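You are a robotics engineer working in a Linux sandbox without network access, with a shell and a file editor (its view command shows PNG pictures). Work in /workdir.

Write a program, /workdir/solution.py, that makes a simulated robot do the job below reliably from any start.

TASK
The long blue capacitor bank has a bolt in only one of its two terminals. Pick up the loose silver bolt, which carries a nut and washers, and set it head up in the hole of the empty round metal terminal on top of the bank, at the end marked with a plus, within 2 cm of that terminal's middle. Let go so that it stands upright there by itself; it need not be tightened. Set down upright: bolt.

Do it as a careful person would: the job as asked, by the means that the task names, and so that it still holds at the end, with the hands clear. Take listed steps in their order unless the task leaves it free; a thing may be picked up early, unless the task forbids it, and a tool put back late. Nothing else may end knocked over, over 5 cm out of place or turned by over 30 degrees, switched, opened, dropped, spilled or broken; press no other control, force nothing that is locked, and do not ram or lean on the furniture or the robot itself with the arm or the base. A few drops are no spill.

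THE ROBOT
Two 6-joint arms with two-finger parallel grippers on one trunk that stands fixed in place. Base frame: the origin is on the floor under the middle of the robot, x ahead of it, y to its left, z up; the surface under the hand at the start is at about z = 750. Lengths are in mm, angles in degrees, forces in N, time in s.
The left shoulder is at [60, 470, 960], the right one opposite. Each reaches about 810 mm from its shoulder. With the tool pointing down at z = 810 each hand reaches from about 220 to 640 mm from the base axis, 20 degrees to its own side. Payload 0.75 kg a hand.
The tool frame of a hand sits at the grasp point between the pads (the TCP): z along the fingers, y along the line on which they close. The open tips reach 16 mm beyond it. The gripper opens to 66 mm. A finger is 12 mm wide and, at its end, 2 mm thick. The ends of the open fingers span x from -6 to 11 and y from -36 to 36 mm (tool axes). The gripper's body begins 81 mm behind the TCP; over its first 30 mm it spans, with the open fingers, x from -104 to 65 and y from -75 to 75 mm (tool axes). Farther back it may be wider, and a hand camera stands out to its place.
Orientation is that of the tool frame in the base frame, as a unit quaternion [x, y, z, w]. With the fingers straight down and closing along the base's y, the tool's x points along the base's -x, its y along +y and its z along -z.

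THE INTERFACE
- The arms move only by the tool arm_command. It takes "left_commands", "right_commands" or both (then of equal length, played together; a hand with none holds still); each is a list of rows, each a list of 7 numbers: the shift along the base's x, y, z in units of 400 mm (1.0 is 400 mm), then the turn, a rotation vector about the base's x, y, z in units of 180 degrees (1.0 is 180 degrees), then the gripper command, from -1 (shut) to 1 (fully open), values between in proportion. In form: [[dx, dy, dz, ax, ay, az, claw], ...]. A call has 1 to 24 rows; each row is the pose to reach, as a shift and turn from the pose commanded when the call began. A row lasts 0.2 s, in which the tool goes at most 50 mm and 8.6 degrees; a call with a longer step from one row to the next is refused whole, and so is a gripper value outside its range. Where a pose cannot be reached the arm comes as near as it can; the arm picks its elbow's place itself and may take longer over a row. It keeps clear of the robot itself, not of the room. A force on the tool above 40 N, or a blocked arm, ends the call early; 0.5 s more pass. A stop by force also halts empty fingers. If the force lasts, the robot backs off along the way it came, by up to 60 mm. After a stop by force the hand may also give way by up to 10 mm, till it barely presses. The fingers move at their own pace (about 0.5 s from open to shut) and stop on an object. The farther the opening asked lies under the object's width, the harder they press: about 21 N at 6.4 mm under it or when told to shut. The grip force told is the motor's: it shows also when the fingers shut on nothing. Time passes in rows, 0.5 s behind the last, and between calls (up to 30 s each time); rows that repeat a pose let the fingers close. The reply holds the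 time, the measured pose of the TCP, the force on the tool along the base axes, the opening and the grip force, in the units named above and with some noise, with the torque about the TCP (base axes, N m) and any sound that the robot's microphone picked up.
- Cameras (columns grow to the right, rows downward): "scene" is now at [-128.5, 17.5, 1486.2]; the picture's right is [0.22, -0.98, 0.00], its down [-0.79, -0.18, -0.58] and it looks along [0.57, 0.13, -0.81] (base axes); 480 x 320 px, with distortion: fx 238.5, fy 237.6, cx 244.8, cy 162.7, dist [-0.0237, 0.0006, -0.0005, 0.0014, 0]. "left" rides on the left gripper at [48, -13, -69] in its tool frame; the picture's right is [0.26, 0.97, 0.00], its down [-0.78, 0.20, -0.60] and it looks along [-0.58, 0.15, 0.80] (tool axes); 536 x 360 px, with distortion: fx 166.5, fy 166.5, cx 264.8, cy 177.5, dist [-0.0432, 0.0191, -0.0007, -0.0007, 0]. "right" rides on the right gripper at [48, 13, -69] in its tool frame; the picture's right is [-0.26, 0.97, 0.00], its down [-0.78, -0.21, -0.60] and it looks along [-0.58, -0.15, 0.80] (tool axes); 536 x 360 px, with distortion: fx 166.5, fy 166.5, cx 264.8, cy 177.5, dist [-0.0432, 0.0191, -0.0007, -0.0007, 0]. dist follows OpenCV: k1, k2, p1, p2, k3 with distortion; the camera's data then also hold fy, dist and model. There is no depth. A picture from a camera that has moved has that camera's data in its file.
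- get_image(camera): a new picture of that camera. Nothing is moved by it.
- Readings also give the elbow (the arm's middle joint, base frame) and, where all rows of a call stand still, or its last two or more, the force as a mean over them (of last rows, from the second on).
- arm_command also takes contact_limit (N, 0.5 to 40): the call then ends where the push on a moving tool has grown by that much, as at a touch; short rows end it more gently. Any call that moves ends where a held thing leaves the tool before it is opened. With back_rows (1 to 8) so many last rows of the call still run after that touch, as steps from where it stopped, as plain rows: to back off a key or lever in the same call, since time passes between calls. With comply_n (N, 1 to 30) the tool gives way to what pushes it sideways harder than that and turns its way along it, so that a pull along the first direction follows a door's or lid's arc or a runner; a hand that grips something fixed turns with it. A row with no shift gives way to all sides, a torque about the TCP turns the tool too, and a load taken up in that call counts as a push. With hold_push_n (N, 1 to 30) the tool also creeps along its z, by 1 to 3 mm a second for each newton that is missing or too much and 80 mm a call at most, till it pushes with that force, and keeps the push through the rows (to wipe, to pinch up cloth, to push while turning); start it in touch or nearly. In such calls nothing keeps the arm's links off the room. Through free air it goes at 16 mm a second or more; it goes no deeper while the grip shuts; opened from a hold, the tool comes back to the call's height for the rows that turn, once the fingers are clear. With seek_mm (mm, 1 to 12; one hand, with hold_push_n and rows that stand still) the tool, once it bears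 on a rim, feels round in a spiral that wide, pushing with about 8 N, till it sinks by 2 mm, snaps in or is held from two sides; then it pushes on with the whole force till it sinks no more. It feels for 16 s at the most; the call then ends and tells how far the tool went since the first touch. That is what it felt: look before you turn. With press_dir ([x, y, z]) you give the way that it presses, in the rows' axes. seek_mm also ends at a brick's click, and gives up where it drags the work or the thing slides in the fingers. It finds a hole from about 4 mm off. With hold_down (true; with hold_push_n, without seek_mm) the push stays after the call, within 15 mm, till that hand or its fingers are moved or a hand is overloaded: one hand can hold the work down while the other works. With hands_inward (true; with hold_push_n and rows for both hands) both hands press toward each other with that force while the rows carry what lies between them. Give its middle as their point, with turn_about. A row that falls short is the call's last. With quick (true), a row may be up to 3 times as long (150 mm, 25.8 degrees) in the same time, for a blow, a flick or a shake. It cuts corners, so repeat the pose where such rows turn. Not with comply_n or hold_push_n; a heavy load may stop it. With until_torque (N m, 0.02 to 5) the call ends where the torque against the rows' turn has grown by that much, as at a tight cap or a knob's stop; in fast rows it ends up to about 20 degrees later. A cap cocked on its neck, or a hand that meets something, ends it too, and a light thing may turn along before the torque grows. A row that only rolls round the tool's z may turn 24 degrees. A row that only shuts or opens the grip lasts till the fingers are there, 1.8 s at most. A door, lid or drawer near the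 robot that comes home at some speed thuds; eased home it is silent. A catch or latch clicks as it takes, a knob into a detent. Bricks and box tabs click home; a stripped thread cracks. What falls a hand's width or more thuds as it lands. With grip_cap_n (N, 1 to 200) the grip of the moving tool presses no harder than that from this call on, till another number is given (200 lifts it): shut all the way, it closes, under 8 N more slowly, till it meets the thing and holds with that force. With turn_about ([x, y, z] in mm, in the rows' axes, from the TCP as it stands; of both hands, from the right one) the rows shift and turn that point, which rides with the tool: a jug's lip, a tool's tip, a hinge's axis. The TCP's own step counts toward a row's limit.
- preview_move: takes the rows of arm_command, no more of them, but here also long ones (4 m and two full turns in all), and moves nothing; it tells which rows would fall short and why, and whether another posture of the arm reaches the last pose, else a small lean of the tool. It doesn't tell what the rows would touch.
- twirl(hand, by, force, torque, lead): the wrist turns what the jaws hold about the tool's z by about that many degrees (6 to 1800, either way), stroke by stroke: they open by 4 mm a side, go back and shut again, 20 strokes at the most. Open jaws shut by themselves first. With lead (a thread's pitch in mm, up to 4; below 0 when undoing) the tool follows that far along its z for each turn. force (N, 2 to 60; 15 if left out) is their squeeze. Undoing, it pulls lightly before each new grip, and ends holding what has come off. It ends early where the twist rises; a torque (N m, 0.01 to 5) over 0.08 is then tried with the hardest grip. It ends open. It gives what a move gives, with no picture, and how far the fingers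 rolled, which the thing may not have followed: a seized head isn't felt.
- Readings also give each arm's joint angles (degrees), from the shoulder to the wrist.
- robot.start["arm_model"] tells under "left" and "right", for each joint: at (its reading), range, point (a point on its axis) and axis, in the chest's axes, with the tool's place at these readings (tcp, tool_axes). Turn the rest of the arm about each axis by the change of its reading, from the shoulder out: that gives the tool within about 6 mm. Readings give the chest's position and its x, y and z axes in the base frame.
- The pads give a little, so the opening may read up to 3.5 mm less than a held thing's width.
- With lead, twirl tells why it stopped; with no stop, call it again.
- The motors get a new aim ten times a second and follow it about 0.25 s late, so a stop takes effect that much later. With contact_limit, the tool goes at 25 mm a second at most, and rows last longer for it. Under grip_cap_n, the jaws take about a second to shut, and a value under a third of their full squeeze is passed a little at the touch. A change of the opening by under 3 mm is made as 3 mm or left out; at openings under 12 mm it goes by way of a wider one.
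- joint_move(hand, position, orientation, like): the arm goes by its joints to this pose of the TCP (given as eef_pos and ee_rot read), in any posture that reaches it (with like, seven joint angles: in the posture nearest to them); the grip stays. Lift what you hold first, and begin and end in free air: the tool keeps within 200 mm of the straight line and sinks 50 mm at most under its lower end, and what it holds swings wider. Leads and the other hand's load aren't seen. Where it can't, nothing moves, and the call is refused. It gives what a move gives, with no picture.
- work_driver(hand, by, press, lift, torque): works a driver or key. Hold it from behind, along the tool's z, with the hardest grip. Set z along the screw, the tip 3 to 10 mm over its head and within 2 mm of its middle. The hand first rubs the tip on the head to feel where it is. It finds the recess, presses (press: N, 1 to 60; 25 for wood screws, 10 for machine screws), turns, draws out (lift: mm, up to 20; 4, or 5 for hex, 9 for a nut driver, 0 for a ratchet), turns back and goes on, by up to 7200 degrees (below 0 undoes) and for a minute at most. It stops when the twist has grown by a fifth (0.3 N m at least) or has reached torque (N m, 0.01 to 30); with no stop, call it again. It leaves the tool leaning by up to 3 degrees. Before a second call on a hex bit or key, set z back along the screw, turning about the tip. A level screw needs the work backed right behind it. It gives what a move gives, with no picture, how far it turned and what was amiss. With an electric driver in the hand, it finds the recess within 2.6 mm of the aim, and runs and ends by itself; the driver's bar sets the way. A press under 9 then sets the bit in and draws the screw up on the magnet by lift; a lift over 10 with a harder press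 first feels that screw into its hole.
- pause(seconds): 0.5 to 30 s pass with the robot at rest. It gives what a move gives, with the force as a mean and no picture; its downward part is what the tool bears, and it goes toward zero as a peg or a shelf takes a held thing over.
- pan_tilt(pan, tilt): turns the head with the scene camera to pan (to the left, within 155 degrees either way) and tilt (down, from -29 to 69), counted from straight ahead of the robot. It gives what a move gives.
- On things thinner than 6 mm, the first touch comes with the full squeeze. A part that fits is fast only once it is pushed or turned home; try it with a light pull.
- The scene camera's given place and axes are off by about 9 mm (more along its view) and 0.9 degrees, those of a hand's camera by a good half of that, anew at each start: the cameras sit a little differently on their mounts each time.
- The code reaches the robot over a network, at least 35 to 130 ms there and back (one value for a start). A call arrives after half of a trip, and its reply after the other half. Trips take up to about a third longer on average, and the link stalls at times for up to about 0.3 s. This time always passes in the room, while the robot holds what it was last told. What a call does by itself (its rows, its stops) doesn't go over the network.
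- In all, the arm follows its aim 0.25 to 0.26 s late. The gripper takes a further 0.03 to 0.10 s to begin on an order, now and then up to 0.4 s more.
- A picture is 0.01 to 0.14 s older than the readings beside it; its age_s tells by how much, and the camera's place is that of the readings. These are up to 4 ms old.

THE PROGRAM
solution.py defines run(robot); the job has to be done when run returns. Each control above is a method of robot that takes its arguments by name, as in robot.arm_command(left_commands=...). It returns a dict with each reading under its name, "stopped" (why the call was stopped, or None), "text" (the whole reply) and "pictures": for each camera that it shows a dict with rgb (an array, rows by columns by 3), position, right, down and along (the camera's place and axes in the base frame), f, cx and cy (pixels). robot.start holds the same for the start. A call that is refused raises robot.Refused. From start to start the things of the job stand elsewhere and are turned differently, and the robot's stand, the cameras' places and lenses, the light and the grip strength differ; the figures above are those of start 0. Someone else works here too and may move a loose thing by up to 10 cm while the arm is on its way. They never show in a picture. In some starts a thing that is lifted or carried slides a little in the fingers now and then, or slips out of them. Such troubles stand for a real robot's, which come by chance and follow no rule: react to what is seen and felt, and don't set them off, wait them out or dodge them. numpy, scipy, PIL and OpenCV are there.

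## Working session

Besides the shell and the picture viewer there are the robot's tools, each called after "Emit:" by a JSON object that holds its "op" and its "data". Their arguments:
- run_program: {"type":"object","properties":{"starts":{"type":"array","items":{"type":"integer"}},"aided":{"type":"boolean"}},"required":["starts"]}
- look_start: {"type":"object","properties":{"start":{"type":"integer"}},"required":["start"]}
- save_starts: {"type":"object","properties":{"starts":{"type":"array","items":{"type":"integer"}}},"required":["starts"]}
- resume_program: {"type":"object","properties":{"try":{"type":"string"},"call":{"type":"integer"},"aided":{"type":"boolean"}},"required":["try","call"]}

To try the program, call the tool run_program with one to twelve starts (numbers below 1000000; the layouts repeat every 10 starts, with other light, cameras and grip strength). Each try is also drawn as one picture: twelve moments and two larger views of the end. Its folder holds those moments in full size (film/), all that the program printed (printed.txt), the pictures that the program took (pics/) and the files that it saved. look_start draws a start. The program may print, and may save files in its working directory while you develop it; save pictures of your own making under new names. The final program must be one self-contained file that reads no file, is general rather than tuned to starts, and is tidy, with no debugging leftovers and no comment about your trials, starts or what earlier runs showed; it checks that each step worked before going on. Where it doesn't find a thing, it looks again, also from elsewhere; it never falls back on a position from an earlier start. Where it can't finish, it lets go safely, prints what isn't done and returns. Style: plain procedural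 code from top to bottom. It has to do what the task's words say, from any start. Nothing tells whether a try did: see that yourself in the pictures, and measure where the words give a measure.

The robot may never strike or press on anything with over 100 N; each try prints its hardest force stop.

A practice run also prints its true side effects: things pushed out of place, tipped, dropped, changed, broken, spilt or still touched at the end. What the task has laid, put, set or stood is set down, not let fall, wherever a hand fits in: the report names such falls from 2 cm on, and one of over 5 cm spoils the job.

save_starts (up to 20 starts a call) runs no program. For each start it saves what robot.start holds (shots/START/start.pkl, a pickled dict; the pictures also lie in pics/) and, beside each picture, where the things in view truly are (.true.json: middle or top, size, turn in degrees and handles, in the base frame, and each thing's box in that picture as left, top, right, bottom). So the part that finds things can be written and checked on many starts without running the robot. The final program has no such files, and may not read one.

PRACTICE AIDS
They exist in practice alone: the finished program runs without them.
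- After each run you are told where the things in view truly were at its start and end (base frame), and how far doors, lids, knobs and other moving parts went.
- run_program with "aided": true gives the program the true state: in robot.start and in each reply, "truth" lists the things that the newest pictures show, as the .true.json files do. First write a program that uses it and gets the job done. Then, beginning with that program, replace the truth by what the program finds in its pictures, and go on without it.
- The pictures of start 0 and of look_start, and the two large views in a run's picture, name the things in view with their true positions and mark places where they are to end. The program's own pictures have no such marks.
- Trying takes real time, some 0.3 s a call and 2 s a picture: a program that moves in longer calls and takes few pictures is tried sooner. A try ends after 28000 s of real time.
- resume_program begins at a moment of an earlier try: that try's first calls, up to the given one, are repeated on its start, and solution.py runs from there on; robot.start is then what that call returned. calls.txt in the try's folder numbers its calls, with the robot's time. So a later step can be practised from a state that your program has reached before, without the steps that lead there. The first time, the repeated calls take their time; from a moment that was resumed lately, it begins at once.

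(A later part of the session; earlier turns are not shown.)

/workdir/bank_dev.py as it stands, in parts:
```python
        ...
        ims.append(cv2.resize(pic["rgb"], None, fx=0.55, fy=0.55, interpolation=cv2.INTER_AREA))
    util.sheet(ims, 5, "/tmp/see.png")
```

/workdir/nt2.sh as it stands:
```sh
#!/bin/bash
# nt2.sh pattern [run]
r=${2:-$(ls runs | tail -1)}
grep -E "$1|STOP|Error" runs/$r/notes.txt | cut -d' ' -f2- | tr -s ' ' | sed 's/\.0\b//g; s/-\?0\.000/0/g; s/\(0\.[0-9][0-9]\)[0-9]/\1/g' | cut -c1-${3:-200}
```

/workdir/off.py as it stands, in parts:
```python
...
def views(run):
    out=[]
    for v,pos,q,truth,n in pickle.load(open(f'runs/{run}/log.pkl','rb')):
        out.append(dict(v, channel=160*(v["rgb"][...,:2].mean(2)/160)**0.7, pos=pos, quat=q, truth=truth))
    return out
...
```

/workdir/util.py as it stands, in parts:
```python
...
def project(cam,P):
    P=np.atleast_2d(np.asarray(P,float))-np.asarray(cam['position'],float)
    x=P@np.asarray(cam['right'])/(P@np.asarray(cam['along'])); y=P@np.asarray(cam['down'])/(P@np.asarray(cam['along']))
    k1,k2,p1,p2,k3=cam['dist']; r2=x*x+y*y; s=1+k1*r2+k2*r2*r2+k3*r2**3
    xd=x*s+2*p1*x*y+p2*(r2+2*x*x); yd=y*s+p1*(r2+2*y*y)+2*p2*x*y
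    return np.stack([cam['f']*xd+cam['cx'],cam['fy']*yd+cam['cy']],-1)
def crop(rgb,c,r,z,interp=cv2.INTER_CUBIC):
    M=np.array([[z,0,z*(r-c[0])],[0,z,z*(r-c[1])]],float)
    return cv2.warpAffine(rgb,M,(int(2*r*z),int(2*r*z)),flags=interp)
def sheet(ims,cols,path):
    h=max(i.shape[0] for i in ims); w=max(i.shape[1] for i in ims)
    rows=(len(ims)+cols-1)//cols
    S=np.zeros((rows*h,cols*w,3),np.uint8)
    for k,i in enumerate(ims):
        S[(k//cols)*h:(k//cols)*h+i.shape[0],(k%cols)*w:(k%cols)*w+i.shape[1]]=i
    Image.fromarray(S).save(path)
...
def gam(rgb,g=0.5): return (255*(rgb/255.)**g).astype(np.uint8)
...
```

View /workdir/runs/044_start1/film.png

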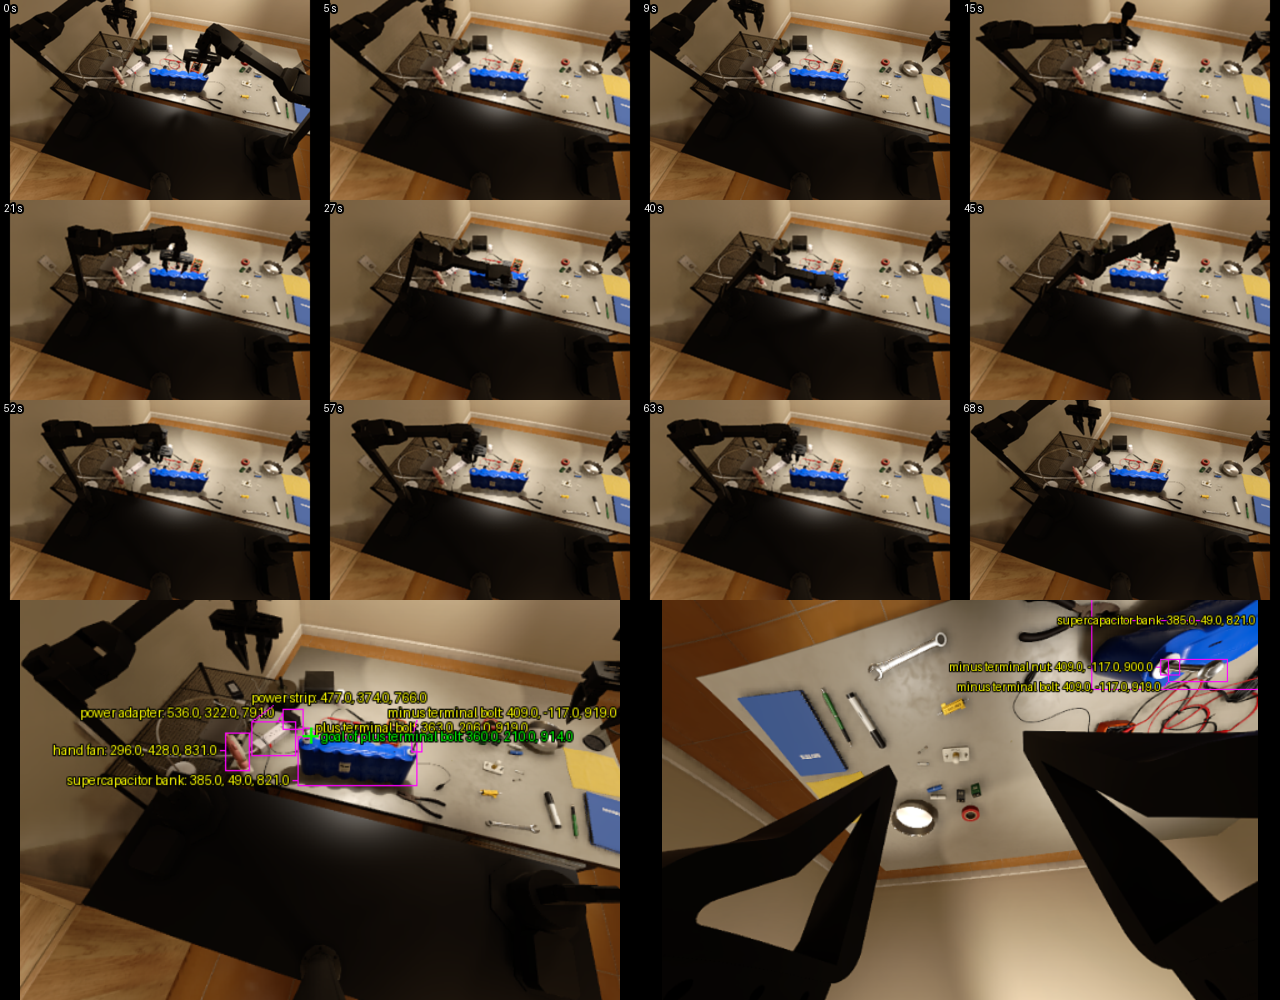

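Emit:
{"op": "run_program", "data": {"starts": [3,4,5,6,7,8,9], "aided": true}}

```text
start 3: the program ran to its end; ended at 64 s after 51 calls; force stops 0; side effects: none; picture: runs/045_start3/film.png
truly, at the start (base frame, mm): supercapacitor bank middle [385.0, 99.0, 821.0], turned -82.0 degrees; fan rotor middle [296.0, 478.0, 858.0], turned to -0.0 degrees (shut 0.0, open 360.0); spanner middle [320.0, -450.0, 754.0], turned -82.0 degrees; load resistor middle [430.0, -380.0, 757.0], turned -78.0 degrees; hand fan middle [296.0, 478.0, 831.0], turned 51.0 degrees; marker pen middle [420.0, -590.0, 759.0], turned 7.0 degrees; red tape marker middle [405.0, 419.0, 776.0], turned -91.0 degrees; adapter plus wire middle [419.0, 442.0, 779.0]; test lamp middle [550.0, -400.0, 771.0], turned -98.0 degrees; power adapter middle [536.0, 372.0, 791.0], turned -115.0 degrees; ceramic fuse middle [560.0, -497.0, 753.0], turned -105.0 degrees; adapter plus wire middle [402.0, 372.0, 759.0]; pen middle [400.0, -660.0, 755.0], turned -6.0 degrees; power strip middle [477.0, 424.0, 766.0], turned -115.0 degrees; taped splice middle [424.0, 323.0, 755.0], turned -90.0 degrees; fan stand middle [296.0, 478.0, 763.0], turned 51.0 degrees
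truly, at the end (base frame, mm): plus terminal bolt middle [363.0, 256.0, 919.0], turned 171.0 degrees; supercapacitor bank middle [385.0, 99.0, 821.0], turned -82.0 degrees; plus terminal nut middle [363.0, 256.0, 908.0], turned to 90.0 degrees (shut 0.0, open 7862.0); plus spring washer middle [363.0, 256.0, 904.0], slid to 0.3 (shut 0.0, open 28.0); plus terminal washer middle [363.0, 256.0, 901.0], slid to -0.2 (shut 0.0, open 27.0); fan rotor middle [296.0, 478.0, 858.0], turned to -0.0 degrees (shut 0.0, open 360.0); hand fan middle [296.0, 478.0, 831.0], turned 51.0 degrees; red tape marker middle [405.0, 419.0, 776.0], turned -91.0 degrees; fan button middle [310.0, 467.0, 792.0], slid to -0.0 (shut 0.0, open 2.0); adapter plus wire middle [419.0, 442.0, 779.0]; adapter plus wire middle [402.0, 372.0, 759.0]; power adapter middle [536.0, 372.0, 791.0], turned -115.0 degrees; power strip middle [477.0, 424.0, 766.0], turned -115.0 degrees; load resistor middle [430.0, -380.0, 757.0], turned -78.0 degrees; spanner middle [320.0, -450.0, 754.0], turned -82.0 degrees; adapter cord middle [538.0, 288.0, 771.0]
truly, parts that move: fan rotor turns from 0 (shut) to 360 (open) degrees: -0 at the start, -0 to -0 on the way, -0 at the end; red alligator clip lever turns from 0 (shut) to 38 (open) degrees: -0 at the start, -0 to -0 on the way, -0 at the end; multimeter range dial turns from 0 (shut) to 180 (open) degrees: 54 at the start, 54 to 54 on the way, 54 at the end; red probe-end clip lever turns from 0 (shut) to 38 (open) degrees: 3.4 at the start, 3.4 to 3.4 on the way, 3.4 at the end; black probe-end clip lever turns from 0 (shut) to 38 (open) degrees: 3.1 at the start, 3.1 to 3.1 on the way, 3.1 at the end; pliers handle turns from 0 (shut) to 34 (open) degrees: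 5 at the start, 5 to 5 on the way, 5 at the end; plus terminal nut turns from 0 (shut) to 7862 (open) degrees: 90 at the start, 90 to 90 on the way, 90 at the end; plus terminal washer slides from 0 (shut) to 27 (open) mm: -0.2 at the start, -0.2 to -0.2 on the way, -0.2 at the end
The bolt stands in the plus terminal.

start 4: the program ran to its end; ended at 73 s after 55 calls; force stops 0; side effects: none; picture: runs/045_start4/film.png
truly, at the start (base frame, mm): plus terminal bolt middle [237.0, -12.0, 776.0], turned -114.0 degrees; supercapacitor bank middle [335.0, 49.0, 821.0], turned -82.0 degrees; minus terminal bolt middle [359.0, -117.0, 919.0], turned -82.0 degrees; minus terminal nut middle [359.0, -117.0, 900.0], turned to 90.0 degrees (shut 0.0, open 12470.0); minus terminal washer middle [359.0, -117.0, 894.0], slid to -0.0 (shut 0.0, open 43.0); plus terminal nut middle [237.0, -12.0, 765.0], turned to 90.0 degrees (shut 0.0, open 7862.0); plus terminal washer middle [237.0, -12.0, 758.0], slid to -0.2 (shut 0.0, open 27.0); fan rotor middle [246.0, 428.0, 858.0], turned to -0.0 degrees (shut 0.0, open 360.0); adapter minus wire middle [430.0, 66.0, 752.0]; black meter lead middle [466.0, 22.0, 762.0]; red meter lead middle [468.0, 43.0, 764.0]; pliers handle middle [267.0, -197.0, 756.0], turned to 5.0 degrees (shut 0.0, open 34.0); red banana plug middle [504.0, -49.0, 783.0], turned -97.0 degrees; black banana plug middle [501.0, -68.0, 783.0], turned -97.0 degrees; pliers middle [288.0, -199.0, 756.0], turned 81.0 degrees; hand fan middle [246.0, 428.0, 831.0], turned 51.0 degrees
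truly, at the end (base frame, mm): plus terminal bolt middle [313.0, 206.0, 919.0], turned -123.0 degrees; supercapacitor bank middle [335.0, 49.0, 821.0], turned -82.0 degrees; plus terminal nut middle [313.0, 206.0, 908.0], turned to 90.0 degrees (shut 0.0, open 7862.0); plus spring washer middle [313.0, 206.0, 904.0], slid to 0.3 (shut 0.0, open 28.0); plus terminal washer middle [313.0, 206.0, 901.0], slid to -0.2 (shut 0.0, open 27.0); fan rotor middle [246.0, 428.0, 858.0], turned to -0.0 degrees (shut 0.0, open 360.0); hand fan middle [246.0, 428.0, 831.0], turned 51.0 degrees; power adapter middle [486.0, 322.0, 791.0], turned -115.0 degrees; red tape marker middle [355.0, 368.0, 776.0], turned -91.0 degrees; adapter plus wire middle [369.0, 392.0, 779.0]; minus terminal bolt middle [359.0, -117.0, 919.0], turned -82.0 degrees; fan button middle [260.0, 416.0, 792.0], slid to -0.0 (shut 0.0, open 2.0); adapter plus wire middle [352.0, 322.0, 759.0]; power strip middle [427.0, 374.0, 766.0], turned -115.0 degrees; minus terminal nut middle [359.0, -117.0, 900.0], turned to 90.0 degrees (shut 0.0, open 12470.0); minus spring washer middle [359.0, -117.0, 896.0], slid to 0.3 (shut 0.0, open 44.0)
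truly, parts that move: minus terminal nut turns from 0 (shut) to 12470 (open) degrees: 90 at the start, 90 to 90 on the way, 90 at the end; minus terminal washer slides from 0 (shut) to 43 (open) mm: -0 at the start, -0 to -0 on the way, -0 at the end; plus terminal nut turns from 0 (shut) to 7862 (open) degrees: 90 at the start, 90 to 90 on the way, 90 at the end; plus terminal washer slides from 0 (shut) to 27 (open) mm: -0.2 at the start, -0.2 to -0.2 on the way, -0.2 at the end; fan rotor turns from 0 (shut) to 360 (open) degrees: -0 at the start, -0 to -0 on the way, -0 at the end; pliers handle turns from 0 (shut) to 34 (open) degrees: 5 at the start, 5 to 5 on the way, 5 at the end; red alligator clip lever turns from 0 (shut) to 38 (open) degrees: -0 at the start, -0 to -0 on the way, -0 at the end; red probe-end clip lever turns from 0 (shut) to 38 (open) degrees: 3.4 at the start, 3.4 to 3.4 on the way, 3.4 at the end
The bolt stands in the plus terminal.

start 5: the program ran to its end; ended at 65 s after 52 calls; force stops 0; side effects: none; picture: runs/045_start5/film.png
truly, at the start (base frame, mm): plus terminal bolt middle [340.0, -26.0, 776.0], turned 77.0 degrees; supercapacitor bank middle [435.0, 49.0, 821.0], turned -82.0 degrees; minus terminal bolt middle [459.0, -117.0, 919.0], turned -82.0 degrees; minus terminal nut middle [459.0, -117.0, 900.0], turned to 90.0 degrees (shut 0.0, open 12470.0); minus terminal washer middle [459.0, -117.0, 894.0], slid to -0.0 (shut 0.0, open 43.0); plus terminal nut middle [340.0, -26.0, 765.0], turned to 90.0 degrees (shut 0.0, open 7862.0); plus terminal washer middle [340.0, -26.0, 758.0], slid to -0.2 (shut 0.0, open 27.0); fan rotor middle [346.0, 428.0, 858.0], turned to -0.0 degrees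 (shut 0.0, open 360.0); pliers handle middle [367.0, -197.0, 756.0], turned to 5.0 degrees (shut 0.0, open 34.0); pliers middle [388.0, -199.0, 756.0], turned 81.0 degrees; hand fan middle [346.0, 428.0, 831.0], turned 51.0 degrees; adapter plus wire middle [452.0, 322.0, 759.0]; red tape marker middle [455.0, 369.0, 776.0], turned -91.0 degrees; adapter plus wire middle [514.0, 140.0, 754.0]; adapter minus wire middle [530.0, 66.0, 752.0]; black alligator clip lever middle [452.0, -260.0, 756.0], turned to -0.0 degrees (shut 0.0, open 38.0)
truly, at the end (base frame, mm): plus terminal bolt middle [413.0, 206.0, 919.0], turned 69.0 degrees; supercapacitor bank middle [435.0, 49.0, 821.0], turned -82.0 degrees; plus terminal nut middle [413.0, 206.0, 908.0], turned to 90.0 degrees (shut 0.0, open 7862.0); plus spring washer middle [413.0, 206.0, 904.0], slid to 0.3 (shut 0.0, open 28.0); plus terminal washer middle [413.0, 206.0, 901.0], slid to -0.2 (shut 0.0, open 27.0); fan rotor middle [346.0, 428.0, 858.0], turned to -0.0 degrees (shut 0.0, open 360.0); hand fan middle [346.0, 428.0, 831.0], turned 51.0 degrees; fan button middle [360.0, 417.0, 792.0], slid to -0.0 (shut 0.0, open 2.0); red tape marker middle [455.0, 369.0, 776.0], turned -91.0 degrees; adapter plus wire middle [469.0, 392.0, 779.0]; minus terminal bolt middle [459.0, -117.0, 919.0], turned -82.0 degrees; adapter plus wire middle [452.0, 322.0, 759.0]; fan stand middle [346.0, 428.0, 763.0], turned 51.0 degrees; taped splice middle [474.0, 273.0, 755.0], turned -90.0 degrees; minus terminal nut middle [459.0, -117.0, 900.0], turned to 90.0 degrees (shut 0.0, open 12470.0); minus terminal washer middle [459.0, -117.0, 894.0], slid to -0.0 (shut 0.0, open 43.0)
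truly, parts that move: minus terminal nut turns from 0 (shut) to 12470 (open) degrees: 90 at the start, 90 to 90 on the way, 90 at the end; minus terminal washer slides from 0 (shut) to 43 (open) mm: -0 at the start, -0 to -0 on the way, -0 at the end; plus terminal nut turns from 0 (shut) to 7862 (open) degrees: 90 at the start, 90 to 90 on the way, 90 at the end; plus terminal washer slides from 0 (shut) to 27 (open) mm: -0.2 at the start, -0.2 to -0.2 on the way, -0.2 at the end; fan rotor turns from 0 (shut) to 360 (open) degrees: -0 at the start, -0 to -0 on the way, -0 at the end; pliers handle turns from 0 (shut) to 34 (open) degrees: 5 at the start, 5 to 5 on the way, 5 at the end; black alligator clip lever turns from 0 (shut) to 38 (open) degrees: -0 at the start, -0 to -0 on the way, -0 at the end; red alligator clip lever turns from 0 (shut) to 38 (open) degrees: -0 at the start, -0 to -0 on the way, -0 at the end
The bolt stands in the plus terminal.

start 6: the program ran to its end; ended at 69 s after 55 calls; force stops 0; side effects: none; picture: runs/045_start6/film.png
truly, at the start (base frame, mm): plus terminal bolt middle [237.0, -31.0, 776.0], turned 100.0 degrees; supercapacitor bank middle [335.0, 49.0, 821.0], turned -82.0 degrees; minus terminal bolt middle [359.0, -117.0, 919.0], turned -82.0 degrees; minus terminal washer middle [359.0, -117.0, 894.0], slid to -0.0 (shut 0.0, open 43.0); plus terminal washer middle [237.0, -31.0, 758.0], slid to -0.2 (shut 0.0, open 27.0); fan rotor middle [246.0, 428.0, 858.0], turned to -0.0 degrees (shut 0.0, open 360.0); adapter minus wire middle [430.0, 66.0, 752.0]; black meter lead middle [466.0, 22.0, 762.0]; red meter lead middle [468.0, 43.0, 764.0]; red banana plug middle [504.0,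 -49.0, 783.0], turned -97.0 degrees; black banana plug middle [501.0, -68.0, 783.0], turned -97.0 degrees; pliers handle middle [267.0, -197.0, 756.0], turned to 5.0 degrees (shut 0.0, open 34.0); pliers middle [288.0, -199.0, 756.0], turned 81.0 degrees; hand fan middle [246.0, 428.0, 831.0], turned 51.0 degrees; adapter plus wire middle [414.0, 140.0, 754.0]; red clip lead middle [451.0, 140.0, 758.0]
truly, at the end (base frame, mm): plus terminal bolt middle [313.0, 206.0, 919.0], turned 95.0 degrees; supercapacitor bank middle [335.0, 49.0, 821.0], turned -82.0 degrees; plus terminal nut middle [313.0, 206.0, 908.0], turned to 90.0 degrees (shut 0.0, open 7862.0); plus spring washer middle [313.0, 206.0, 904.0], slid to 0.3 (shut 0.0, open 28.0); plus terminal washer middle [313.0, 206.0, 901.0], slid to -0.2 (shut 0.0, open 27.0); fan rotor middle [246.0, 428.0, 858.0], turned to -0.0 degrees (shut 0.0, open 360.0); hand fan middle [246.0, 428.0, 831.0], turned 51.0 degrees; power adapter middle [486.0, 322.0, 791.0], turned -115.0 degrees; adapter plus wire middle [369.0, 392.0, 779.0]; red tape marker middle [355.0, 368.0, 776.0], turned -91.0 degrees; minus terminal bolt middle [359.0, -117.0, 919.0], turned -82.0 degrees; fan button middle [260.0, 416.0, 792.0], slid to -0.0 (shut 0.0, open 2.0); adapter plus wire middle [352.0, 322.0, 759.0]; power strip middle [427.0, 374.0, 766.0], turned -115.0 degrees; minus terminal nut middle [359.0, -117.0, 900.0], turned to 90.0 degrees (shut 0.0, open 12470.0); minus terminal washer middle [359.0, -117.0, 894.0], slid to -0.0 (shut 0.0, open 43.0)
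truly, parts that move: minus terminal washer slides from 0 (shut) to 43 (open) mm: -0 at the start, -0 to -0 on the way, -0 at the end; plus terminal washer slides from 0 (shut) to 27 (open) mm: -0.2 at the start, -0.2 to -0.2 on the way, -0.2 at the end; fan rotor turns from 0 (shut) to 360 (open) degrees: -0 at the start, -0 to -0 on the way, -0 at the end; pliers handle turns from 0 (shut) to 34 (open) degrees: 5 at the start, 5 to 5 on the way, 5 at the end; red alligator clip lever turns from 0 (shut) to 38 (open) degrees: -0 at the start, -0 to -0 on the way, -0 at the end; red probe-end clip lever turns from 0 (shut) to 38 (open) degrees: 3.4 at the start, 3.4 to 3.4 on the way, 3.4 at the end; minus terminal nut turns from 0 (shut) to 12470 (open) degrees: 90 at the start, 90 to 90 on the way, 90 at the end; minus spring washer slides from 0 (shut) to 44 (open) mm: 0.3 at the start, 0.3 to 0.3 on the way, 0.3 at the end
The bolt stands in the plus terminal.

start 7: the program ran to its end; ended at 71 s after 56 calls; force stops 0; side effects: none; picture: runs/045_start7/film.png
truly, at the start (base frame, mm): plus terminal bolt middle [236.0, 2.0, 776.0], turned -88.0 degrees; supercapacitor bank middle [335.0, 49.0, 821.0], turned -82.0 degrees; minus terminal bolt middle [359.0, -117.0, 919.0], turned -82.0 degrees; minus terminal nut middle [359.0, -117.0, 900.0], turned to 90.0 degrees (shut 0.0, open 12470.0); minus terminal washer middle [359.0, -117.0, 894.0], slid to -0.0 (shut 0.0, open 43.0); plus terminal washer middle [236.0, 2.0, 758.0], slid to -0.2 (shut 0.0, open 27.0); fan rotor middle [246.0, 428.0, 858.0], turned to -0.0 degrees (shut 0.0, open 360.0); pliers handle middle [267.0, -197.0, 756.0], turned to 5.0 degrees (shut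 0.0, open 34.0); pliers middle [288.0, -199.0, 756.0], turned 81.0 degrees; black banana plug middle [501.0, -68.0, 783.0], turned -97.0 degrees; hand fan middle [246.0, 428.0, 831.0], turned 51.0 degrees; red banana plug middle [504.0, -49.0, 783.0], turned -97.0 degrees; black meter lead middle [466.0, 22.0, 762.0]; adapter minus wire middle [430.0, 66.0, 752.0]; red meter lead middle [468.0, 43.0, 764.0]; power adapter middle [486.0, 322.0, 791.0], turned -115.0 degrees
truly, at the end (base frame, mm): plus terminal bolt middle [313.0, 206.0, 919.0], turned -97.0 degrees; supercapacitor bank middle [335.0, 49.0, 821.0], turned -82.0 degrees; plus terminal nut middle [313.0, 206.0, 908.0], turned to 90.0 degrees (shut 0.0, open 7862.0); plus spring washer middle [313.0, 206.0, 904.0], slid to 0.3 (shut 0.0, open 28.0); plus terminal washer middle [313.0, 206.0, 901.0], slid to -0.2 (shut 0.0, open 27.0); fan rotor middle [246.0, 428.0, 858.0], turned to -0.0 degrees (shut 0.0, open 360.0); hand fan middle [246.0, 428.0, 831.0], turned 51.0 degrees; power adapter middle [486.0, 322.0, 791.0], turned -115.0 degrees; red tape marker middle [355.0, 368.0, 776.0], turned -91.0 degrees; adapter plus wire middle [369.0, 392.0, 779.0]; minus terminal bolt middle [359.0, -117.0, 919.0], turned -82.0 degrees; fan button middle [260.0, 416.0, 792.0], slid to -0.0 (shut 0.0, open 2.0); adapter plus wire middle [352.0, 322.0, 759.0]; power strip middle [427.0, 374.0, 766.0], turned -115.0 degrees; minus terminal nut middle [359.0, -117.0, 900.0], turned to 90.0 degrees (shut 0.0, open 12470.0); taped splice middle [374.0, 272.0, 755.0], turned -90.0 degrees
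truly, parts that move: minus terminal nut turns from 0 (shut) to 12470 (open) degrees: 90 at the start, 90 to 90 on the way, 90 at the end; minus terminal washer slides from 0 (shut) to 43 (open) mm: -0 at the start, -0 to -0 on the way, -0 at the end; plus terminal washer slides from 0 (shut) to 27 (open) mm: -0.2 at the start, -0.2 to -0.2 on the way, -0.2 at the end; fan rotor turns from 0 (shut) to 360 (open) degrees: -0 at the start, -0 to -0 on the way, -0 at the end; pliers handle turns from 0 (shut) to 34 (open) degrees: 5 at the start, 5 to 5 on the way, 5 at the end; red alligator clip lever turns from 0 (shut) to 38 (open) degrees: -0 at the start, -0 to -0 on the way, -0 at the end; fan button slides from 0 (shut) to 2 (open) mm: -0 at the start, -0 to -0 on the way, -0 at the end; minus spring washer slides from 0 (shut) to 44 (open) mm: 0.3 at the start, 0.3 to 0.3 on the way, 0.3 at the end
The bolt stands in the plus terminal.

start 8: the program ran to its end; ended at 63 s after 43 calls; force stops 0; side effects: none; picture: runs/045_start8/film.png
truly, at the start (base frame, mm): plus terminal bolt middle [302.0, -24.0, 776.0], turned 162.0 degrees; supercapacitor bank middle [385.0, 49.0, 821.0], turned -82.0 degrees; minus terminal bolt middle [409.0, -117.0, 919.0], turned -82.0 degrees; minus terminal nut middle [409.0, -117.0, 900.0], turned to 90.0 degrees (shut 0.0, open 12470.0); minus terminal washer middle [409.0, -117.0, 894.0], slid to -0.0 (shut 0.0, open 43.0); plus terminal nut middle [302.0, -24.0, 765.0], turned to 90.0 degrees (shut 0.0, open 7862.0); plus terminal washer middle [302.0, -24.0, 758.0], slid to -0.2 (shut 0.0, open 27.0); pliers handle middle [317.0, -197.0, 756.0], turned to 5.0 degrees (shut 0.0, open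 34.0); pliers middle [338.0, -199.0, 756.0], turned 81.0 degrees; fan rotor middle [296.0, 428.0, 858.0], turned to -0.0 degrees (shut 0.0, open 360.0); black alligator clip lever middle [402.0, -260.0, 756.0], turned to -0.0 degrees (shut 0.0, open 38.0); black alligator clip middle [409.0, -257.0, 756.0], turned 138.0 degrees; black banana plug middle [551.0, -68.0, 783.0], turned -97.0 degrees; red banana plug middle [554.0, -49.0, 783.0], turned -97.0 degrees; adapter minus wire middle [480.0, 66.0, 752.0]; black meter lead middle [516.0, 22.0, 762.0]
truly, at the end (base frame, mm): plus terminal bolt middle [302.0, -24.0, 776.0], turned 162.0 degrees; supercapacitor bank middle [385.0, 49.0, 821.0], turned -82.0 degrees; fan rotor middle [296.0, 428.0, 858.0], turned to -0.0 degrees (shut 0.0, open 360.0); hand fan middle [296.0, 428.0, 831.0], turned 51.0 degrees; minus terminal bolt middle [409.0, -117.0, 919.0], turned -82.0 degrees; power adapter middle [536.0, 322.0, 791.0], turned -115.0 degrees; minus terminal nut middle [409.0, -117.0, 900.0], turned to 90.0 degrees (shut 0.0, open 12470.0); minus spring washer middle [409.0, -117.0, 896.0], slid to 0.3 (shut 0.0, open 44.0); minus terminal washer middle [409.0, -117.0, 894.0], slid to -0.0 (shut 0.0, open 43.0); power strip middle [477.0, 374.0, 766.0], turned -115.0 degrees; load resistor middle [430.0, -430.0, 757.0], turned -78.0 degrees; fan stand middle [296.0, 428.0, 763.0], turned 51.0 degrees; spanner middle [320.0, -500.0, 754.0], turned -82.0 degrees; adapter plus wire middle [455.0, 223.0, 755.0]; red alligator clip middle [473.0, 225.0, 756.0], turned -15.0 degrees; adapter cord middle [538.0, 238.0, 771.0]
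truly, parts that move: minus terminal nut turns from 0 (shut) to 12470 (open) degrees: 90 at the start, 90 to 90 on the way, 90 at the end; minus terminal washer slides from 0 (shut) to 43 (open) mm: -0 at the start, -0 to -0 on the way, -0 at the end; plus terminal nut turns from 0 (shut) to 7862 (open) degrees: 90 at the start, 90 to 90 on the way, 90 at the end; plus terminal washer slides from 0 (shut) to 27 (open) mm: -0.2 at the start, -0.2 to -0.2 on the way, -0.2 at the end; pliers handle turns from 0 (shut) to 34 (open) degrees: 5 at the start, 5 to 5 on the way, 5 at the end; fan rotor turns from 0 (shut) to 360 (open) degrees: -0 at the start, -0 to -0 on the way, -0 at the end; black alligator clip lever turns from 0 (shut) to 38 (open) degrees: -0 at the start, -0 to -0 on the way, -0 at the end; red alligator clip lever turns from 0 (shut) to 38 (open) degrees: -0 at the start, -0 to -0 on the way, -0 at the end
Not done: no standing bolt could be picked up.

start 9: the program ran to its end; ended at 62 s after 50 calls; force stops 0; side effects: none; picture: runs/045_start9/film.png
truly, at the start (base frame, mm): plus terminal bolt middle [250.0, 110.0, 776.0], turned 82.0 degrees; supercapacitor bank middle [335.0, 99.0, 821.0], turned -82.0 degrees; glass fuse middle [470.0, -485.0, 753.0], turned -65.0 degrees; load resistor middle [380.0, -380.0, 757.0], turned -78.0 degrees; marker pen middle [370.0, -590.0, 759.0], turned 7.0 degrees; test lamp middle [500.0, -400.0, 771.0], turned -98.0 degrees; ceramic fuse middle [510.0, -497.0, 753.0], turned -105.0 degrees; spanner middle [270.0, -450.0, 754.0], turned -82.0 degrees; hand fan middle [246.0, 478.0, 831.0], turned 51.0 degrees; adapter plus wire middle [369.0, 442.0, 779.0]; power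 adapter middle [486.0, 372.0, 791.0], turned -115.0 degrees; pen middle [350.0, -660.0, 755.0], turned -6.0 degrees; red tape marker middle [355.0, 419.0, 776.0], turned -91.0 degrees; round battery middle [600.0, -490.0, 757.0], turned -82.0 degrees; power strip middle [427.0, 424.0, 766.0], turned -115.0 degrees; nine-volt battery middle [632.0, -415.0, 774.0], turned -105.0 degrees
truly, at the end (base frame, mm): plus terminal bolt middle [313.0, 256.0, 919.0], turned 75.0 degrees; supercapacitor bank middle [335.0, 99.0, 821.0], turned -82.0 degrees; plus terminal nut middle [313.0, 256.0, 908.0], turned to 90.0 degrees (shut 0.0, open 7862.0); plus spring washer middle [313.0, 256.0, 904.0], slid to 0.3 (shut 0.0, open 28.0); plus terminal washer middle [313.0, 256.0, 901.0], slid to -0.2 (shut 0.0, open 27.0); fan rotor middle [246.0, 478.0, 858.0], turned to -0.0 degrees (shut 0.0, open 360.0); power adapter middle [486.0, 372.0, 791.0], turned -115.0 degrees; hand fan middle [246.0, 478.0, 831.0], turned 51.0 degrees; red tape marker middle [355.0, 419.0, 776.0], turned -91.0 degrees; adapter plus wire middle [369.0, 442.0, 779.0]; adapter plus wire middle [352.0, 372.0, 759.0]; fan button middle [260.0, 467.0, 792.0], slid to -0.0 (shut 0.0, open 2.0); power strip middle [427.0, 424.0, 766.0], turned -115.0 degrees; adapter cord middle [488.0, 288.0, 771.0]; red alligator clip middle [423.0, 275.0, 756.0], turned -15.0 degrees; load resistor middle [380.0, -380.0, 757.0], turned -78.0 degrees
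truly, parts that move: minus terminal washer slides from 0 (shut) to 43 (open) mm: -0 at the start, -0 to -0 on the way, -0 at the end; multimeter range dial turns from 0 (shut) to 180 (open) degrees: 54 at the start, 54 to 54 on the way, 54 at the end; red probe-end clip lever turns from 0 (shut) to 38 (open) degrees: 3.4 at the start, 3.4 to 3.4 on the way, 3.4 at the end; multimeter hold button slides from 0 (shut) to 2 (open) mm: -0 at the start, -0 to -0 on the way, -0 at the end; black probe-end clip lever turns from 0 (shut) to 38 (open) degrees: 3.1 at the start, 3.1 to 3.1 on the way, 3.1 at the end; plus terminal washer slides from 0 (shut) to 27 (open) mm: -0.2 at the start, -0.2 to -0.2 on the way, -0.2 at the end; fan rotor turns from 0 (shut) to 360 (open) degrees: -0 at the start, -0 to -0 on the way, -0 at the end; red alligator clip lever turns from 0 (shut) to 38 (open) degrees: -0 at the start, -0 to -0 on the way, -0 at the end
The bolt stands in the plus terminal.
```

```bash
cd /workdir && for s in 3 4 5 6 7 8 9; do echo == $s; ./nt2.sh "mount|LANDED|GRIP|HOVER|RESULT|TEXT" 045_start$s; grep held runs/045_start$s/notes.txt | awk '{printf "%s ", $NF}'; echo; done
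```

```text
== 3
v1 mount [50.8 -8.8 -73.5] 1
v9 LANDED [-0.31 1.4 -0.62]
v10 GRIP 14.3 5.2 [1.1 -1.7 3]
v17 HOVER [0.39 -0.44 6.5] 0.00
v18 RESULT [1.3 0.96 0]
14.3 14.3 14.3 14.3 14.3 14.3 14.3 14.3 
== 4
v1 mount [52.5 -17.7 -75.1] 0.93
v9 LANDED [0.09 1.1 -0.37]
v10 GRIP 14.1 7.1 [1.7 0.39 3.1]
v17 HOVER [-0.97 -0.52 6.6] 0.00
v18 HOVER [0.50 -0.30 6.9] 0.00
v19 RESULT [-0.11 -0.05 0]
14.1 14.1 14.1 14.1 14.1 14.1 14.1 14.1 14.1 
== 5
v1 mount [47.1 -11.4 -65.9] 0.98
v9 LANDED [0.24 -0.26 -0.54]
v10 GRIP 13 5.7 [-0.18 -1.4 -1.7]
v17 HOVER [-0.18 0.42 5.8] 0.01
v18 RESULT [0.57 -0.43 0]
13.0 13.0 13.0 13.0 13.0 13.0 13.0 13.0 
== 6
v1 mount [45.9 -9.6 -65.2] 0.99
v9 LANDED [-1 -0.15 -1.7]
v10 GRIP 13.9 5.3 [0.60 1.8 2.4]
v17 HOVER [1 -0.11 7.1] 0.00
v18 HOVER [-0.29 -0.31 8] 0.00
v19 RESULT [0.07 0.48 0]
13.9 13.9 13.9 13.9 13.9 13.9 13.9 13.9 13.9 
== 7
v1 mount [48.2 -12.9 -69.5] 1
v9 LANDED [0.53 -2.7 2.1]
v10 GRIP 15 6.7 [2.5 2.7 5.7]
v17 HOVER [-0.30 -1.2 6.8] 0.01
v18 HOVER [-0.54 0.41 5.4] 0.00
v19 RESULT [0.94 0.30 0]
15.0 15.0 15.0 15.0 15.0 15.0 15.0 15.0 15.0 
== 8
v1 mount [47.9 -7.1 -75.7] 1

== 9
v1 mount [45.5 -20.3 -60.9] 0.89
v9 LANDED [0.09 -0.70 -0.67]
v10 GRIP 13.9 6 [0.72 -1.1 1.7]
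v17 HOVER [-0.09 0.41 7] 0.00
v18 RESULT [0.24 0.26 0]
13.9 13.8 13.8 13.8 13.8 13.8 13.8 13.8 
```

```bash
cd /workdir && ./nt2.sh "candidate|bolt|triang|terminal|BANK" 045_start8 110 | grep -v truth | awk '/candidate/{ if ($(NF-1) < 0.45) next } {print}' | head -60
```

```text
v-1 BANK [[433.5 -106.8 750] [386.7 205.7 750]] 0.81
v2 terminal [365.8 212.5 892] 1 0.91
v3 candidate [380.9 94.2 735.3] 0.51 0.20
v3 candidate [443.5 -28.1 736.4] 0.46 0
v3 candidate [304.3 -16.2 753.2] 0.73 0.60
v3 candidate [455.9 92.1 762.5] 0.51 0.40
v4 bolt [296.7 -19.8 715] 0.38 [4.9 -5.4 41.8] 0
v5 candidate [396.6 228.7 838.7] 0.83 0
v5 candidate [423.8 34.6 762.4] 0.46 0.20
v5 candidate [401.8 95.1 782.4] 0.51 0
v5 candidate [355.8 260 807.3] 0.46 0
v5 candidate [400.4 57.9 671.4] 0.60 0.30
v5 candidate [365.9 34.6 769.3] 0.58 0
v6 bolt [374.2 75.1 760] 0.38 [1.6 -0.63 41.9] 0
v7 candidate [301.8 -14.2 690.7] 0.48 0.10
v7 candidate [495 -175.2 758] 0.71 0
v7 candidate [424.3 -122.9 866.1] 0.53 0.30
v7 candidate [466.8 15.5 729.8] 0.45 0
v7 candidate [453.6 -136.1 827.4] 0.45 0.30
v8 candidate [305.4 -15.8 755.8] 0.98 1
v8 candidate [384.8 76.4 757.8] 0.48 0.10
v8 candidate [383.3 94.2 755.1] 0.45 0
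v8 candidate [317 -4 757.3] 0.46 0
v9 bolt [298.1 -19.9 710.3] 0.31 [4.3 -5.2 42.3] 0
v10 candidate [345.2 -122.6 751.2] 0.53 0
v10 candidate [318.8 -15.7 779.1] 0.46 0.60
v10 candidate [306.2 -14.5 754.8] 0.68 0.80
v10 candidate [341.5 -198.1 705.2] 0.46 0
v11 bolt [296.4 -20 723.5] 0.28 [2.8 -5.5 41.8] 0
v12 candidate [394.1 447.7 756.5] 0.55 0.10
v12 candidate [427 481.5 607.7] 0.58 0.10
v12 candidate [425.8 226.8 754.5] 0.48 0
v12 candidate [437.1 160.3 731.4] 0.51 0
v12 candidate [390.8 189.5 830.7] 0.83 0
v13 candidate [482.7 -186 752.5] 0.75 0
v13 candidate [533.2 -249.6 760.5] 0.55 0
v13 candidate [414.9 -116.1 879.3] 0.56 0.40
v13 candidate [469 -159.6 782.3] 0.45 0.10
v13 candidate [342.6 -112.1 773.6] 0.46 0
```

```bash
cd /workdir && cat util.py && cat > v6.py <<'E'
import pickle,numpy as np,cv2,util,sys, solution as S, off
# v6.py RUN:i+j,... x,y,z cols radius zoom : crops round a base-frame point
ims=[]
P=np.array(list(map(float,sys.argv[2].split(','))))
for a in sys.argv[1].split(','):
    r,idx=a.split(':')
    V=off.views(r)
    for i in map(int,idx.split('+')):
        v=V[i]
        c=S.project(v,P)
        im=util.gam(util.crop(v['rgb'],(int(c[0]),int(c[1])),int(sys.argv[4]),float(sys.argv[5])),0.7)
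        cv2.putText(im,f'{r}:{i}',(3,14),0,0.5,(255,255,0),1)
        ims.append(im)
util.sheet(ims,int(sys.argv[3]),'/tmp/see.png')
E
python v6.py 045_start8:3+4+8+9+10+11 305,-17,765 3 30 6
```

```text
import numpy as np, cv2, json, pickle
from PIL import Image
def project(cam,P):
    P=np.atleast_2d(np.asarray(P,float))-np.asarray(cam['position'],float)
    x=P@np.asarray(cam['right'])/(P@np.asarray(cam['along'])); y=P@np.asarray(cam['down'])/(P@np.asarray(cam['along']))
    k1,k2,p1,p2,k3=cam['dist']; r2=x*x+y*y; s=1+k1*r2+k2*r2*r2+k3*r2**3
    xd=x*s+2*p1*x*y+p2*(r2+2*x*x); yd=y*s+p1*(r2+2*y*y)+2*p2*x*y
    return np.stack([cam['f']*xd+cam['cx'],cam['fy']*yd+cam['cy']],-1)
def crop(rgb,c,r,z,interp=cv2.INTER_CUBIC):
    M=np.array([[z,0,z*(r-c[0])],[0,z,z*(r-c[1])]],float)
    return cv2.warpAffine(rgb,M,(int(2*r*z),int(2*r*z)),flags=interp)
def sheet(ims,cols,path):
    h=max(i.shape[0] for i in ims); w=max(i.shape[1] for i in ims)
    rows=(len(ims)+cols-1)//cols
    S=np.zeros((rows*h,cols*w,3),np.uint8)
    for k,i in enumerate(ims):
        S[(k//cols)*h:(k//cols)*h+i.shape[0],(k%cols)*w:(k%cols)*w+i.shape[1]]=i
    Image.fromarray(S).save(path)
def ray(cam,uv):
    K=np.array([[cam['f'],0,cam['cx']],[0,cam['fy'],cam['cy']],[0,0,1]])
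    n=cv2.undistortPointsIter(np.asarray(uv,float).reshape(-1,1,2),K,np.asarray(cam['dist'],float),None,None,(3,30,1e-6)).reshape(-1,2)
    d=n[:,:1]*cam['right']+n[:,1:]*cam['down']+cam['along']
    return d/np.linalg.norm(d,axis=1,keepdims=True)
def onplane(cam,uv,z):
    d=ray(cam,uv); return cam['position']+d*((z-cam['position'][2])/d[:,2:])
def gam(rgb,g=0.5): return (255*(rgb/255.)**g).astype(np.uint8)
def load(run):
    return pickle.load(open(f'runs/{run}/log.pkl','rb'))
def tag(log,t): return [e for e in log if e[0]==t][0]
def plot(series,title='',w=520,h=260):
    im=np.full((h,w,3),255,np.uint8); allv=np.concatenate([np.asarray(s,float) for s in series]); lo,hi=allv.min(),allv.max()
    cols=[(0,0,0),(220,0,0),(0,160,0),(0,0,255),(200,0,200)]
    y=lambda v:int(h-10-(v-lo)/(hi-lo+1e-9)*(h-30))
    cv2.line(im,(0,y(0)),(w,y(0)),(200,200,200),1)
    for s,c in zip(series,cols):
        pts=np.array([[int(10+i*(w-20)/(len(s)-1)),y(v)] for i,v in enumerate(s)])
        cv2.polylines(im,[pts],False,c,1,cv2.LINE_AA)
        for p in pts: cv2.circle(im,tuple(map(int,p)),2,c,-1)
    cv2.putText(im,f'{title} [{lo:.2f},{hi:.2f}]',(5,14),0,0.5,(0,0,0),1); return im
```

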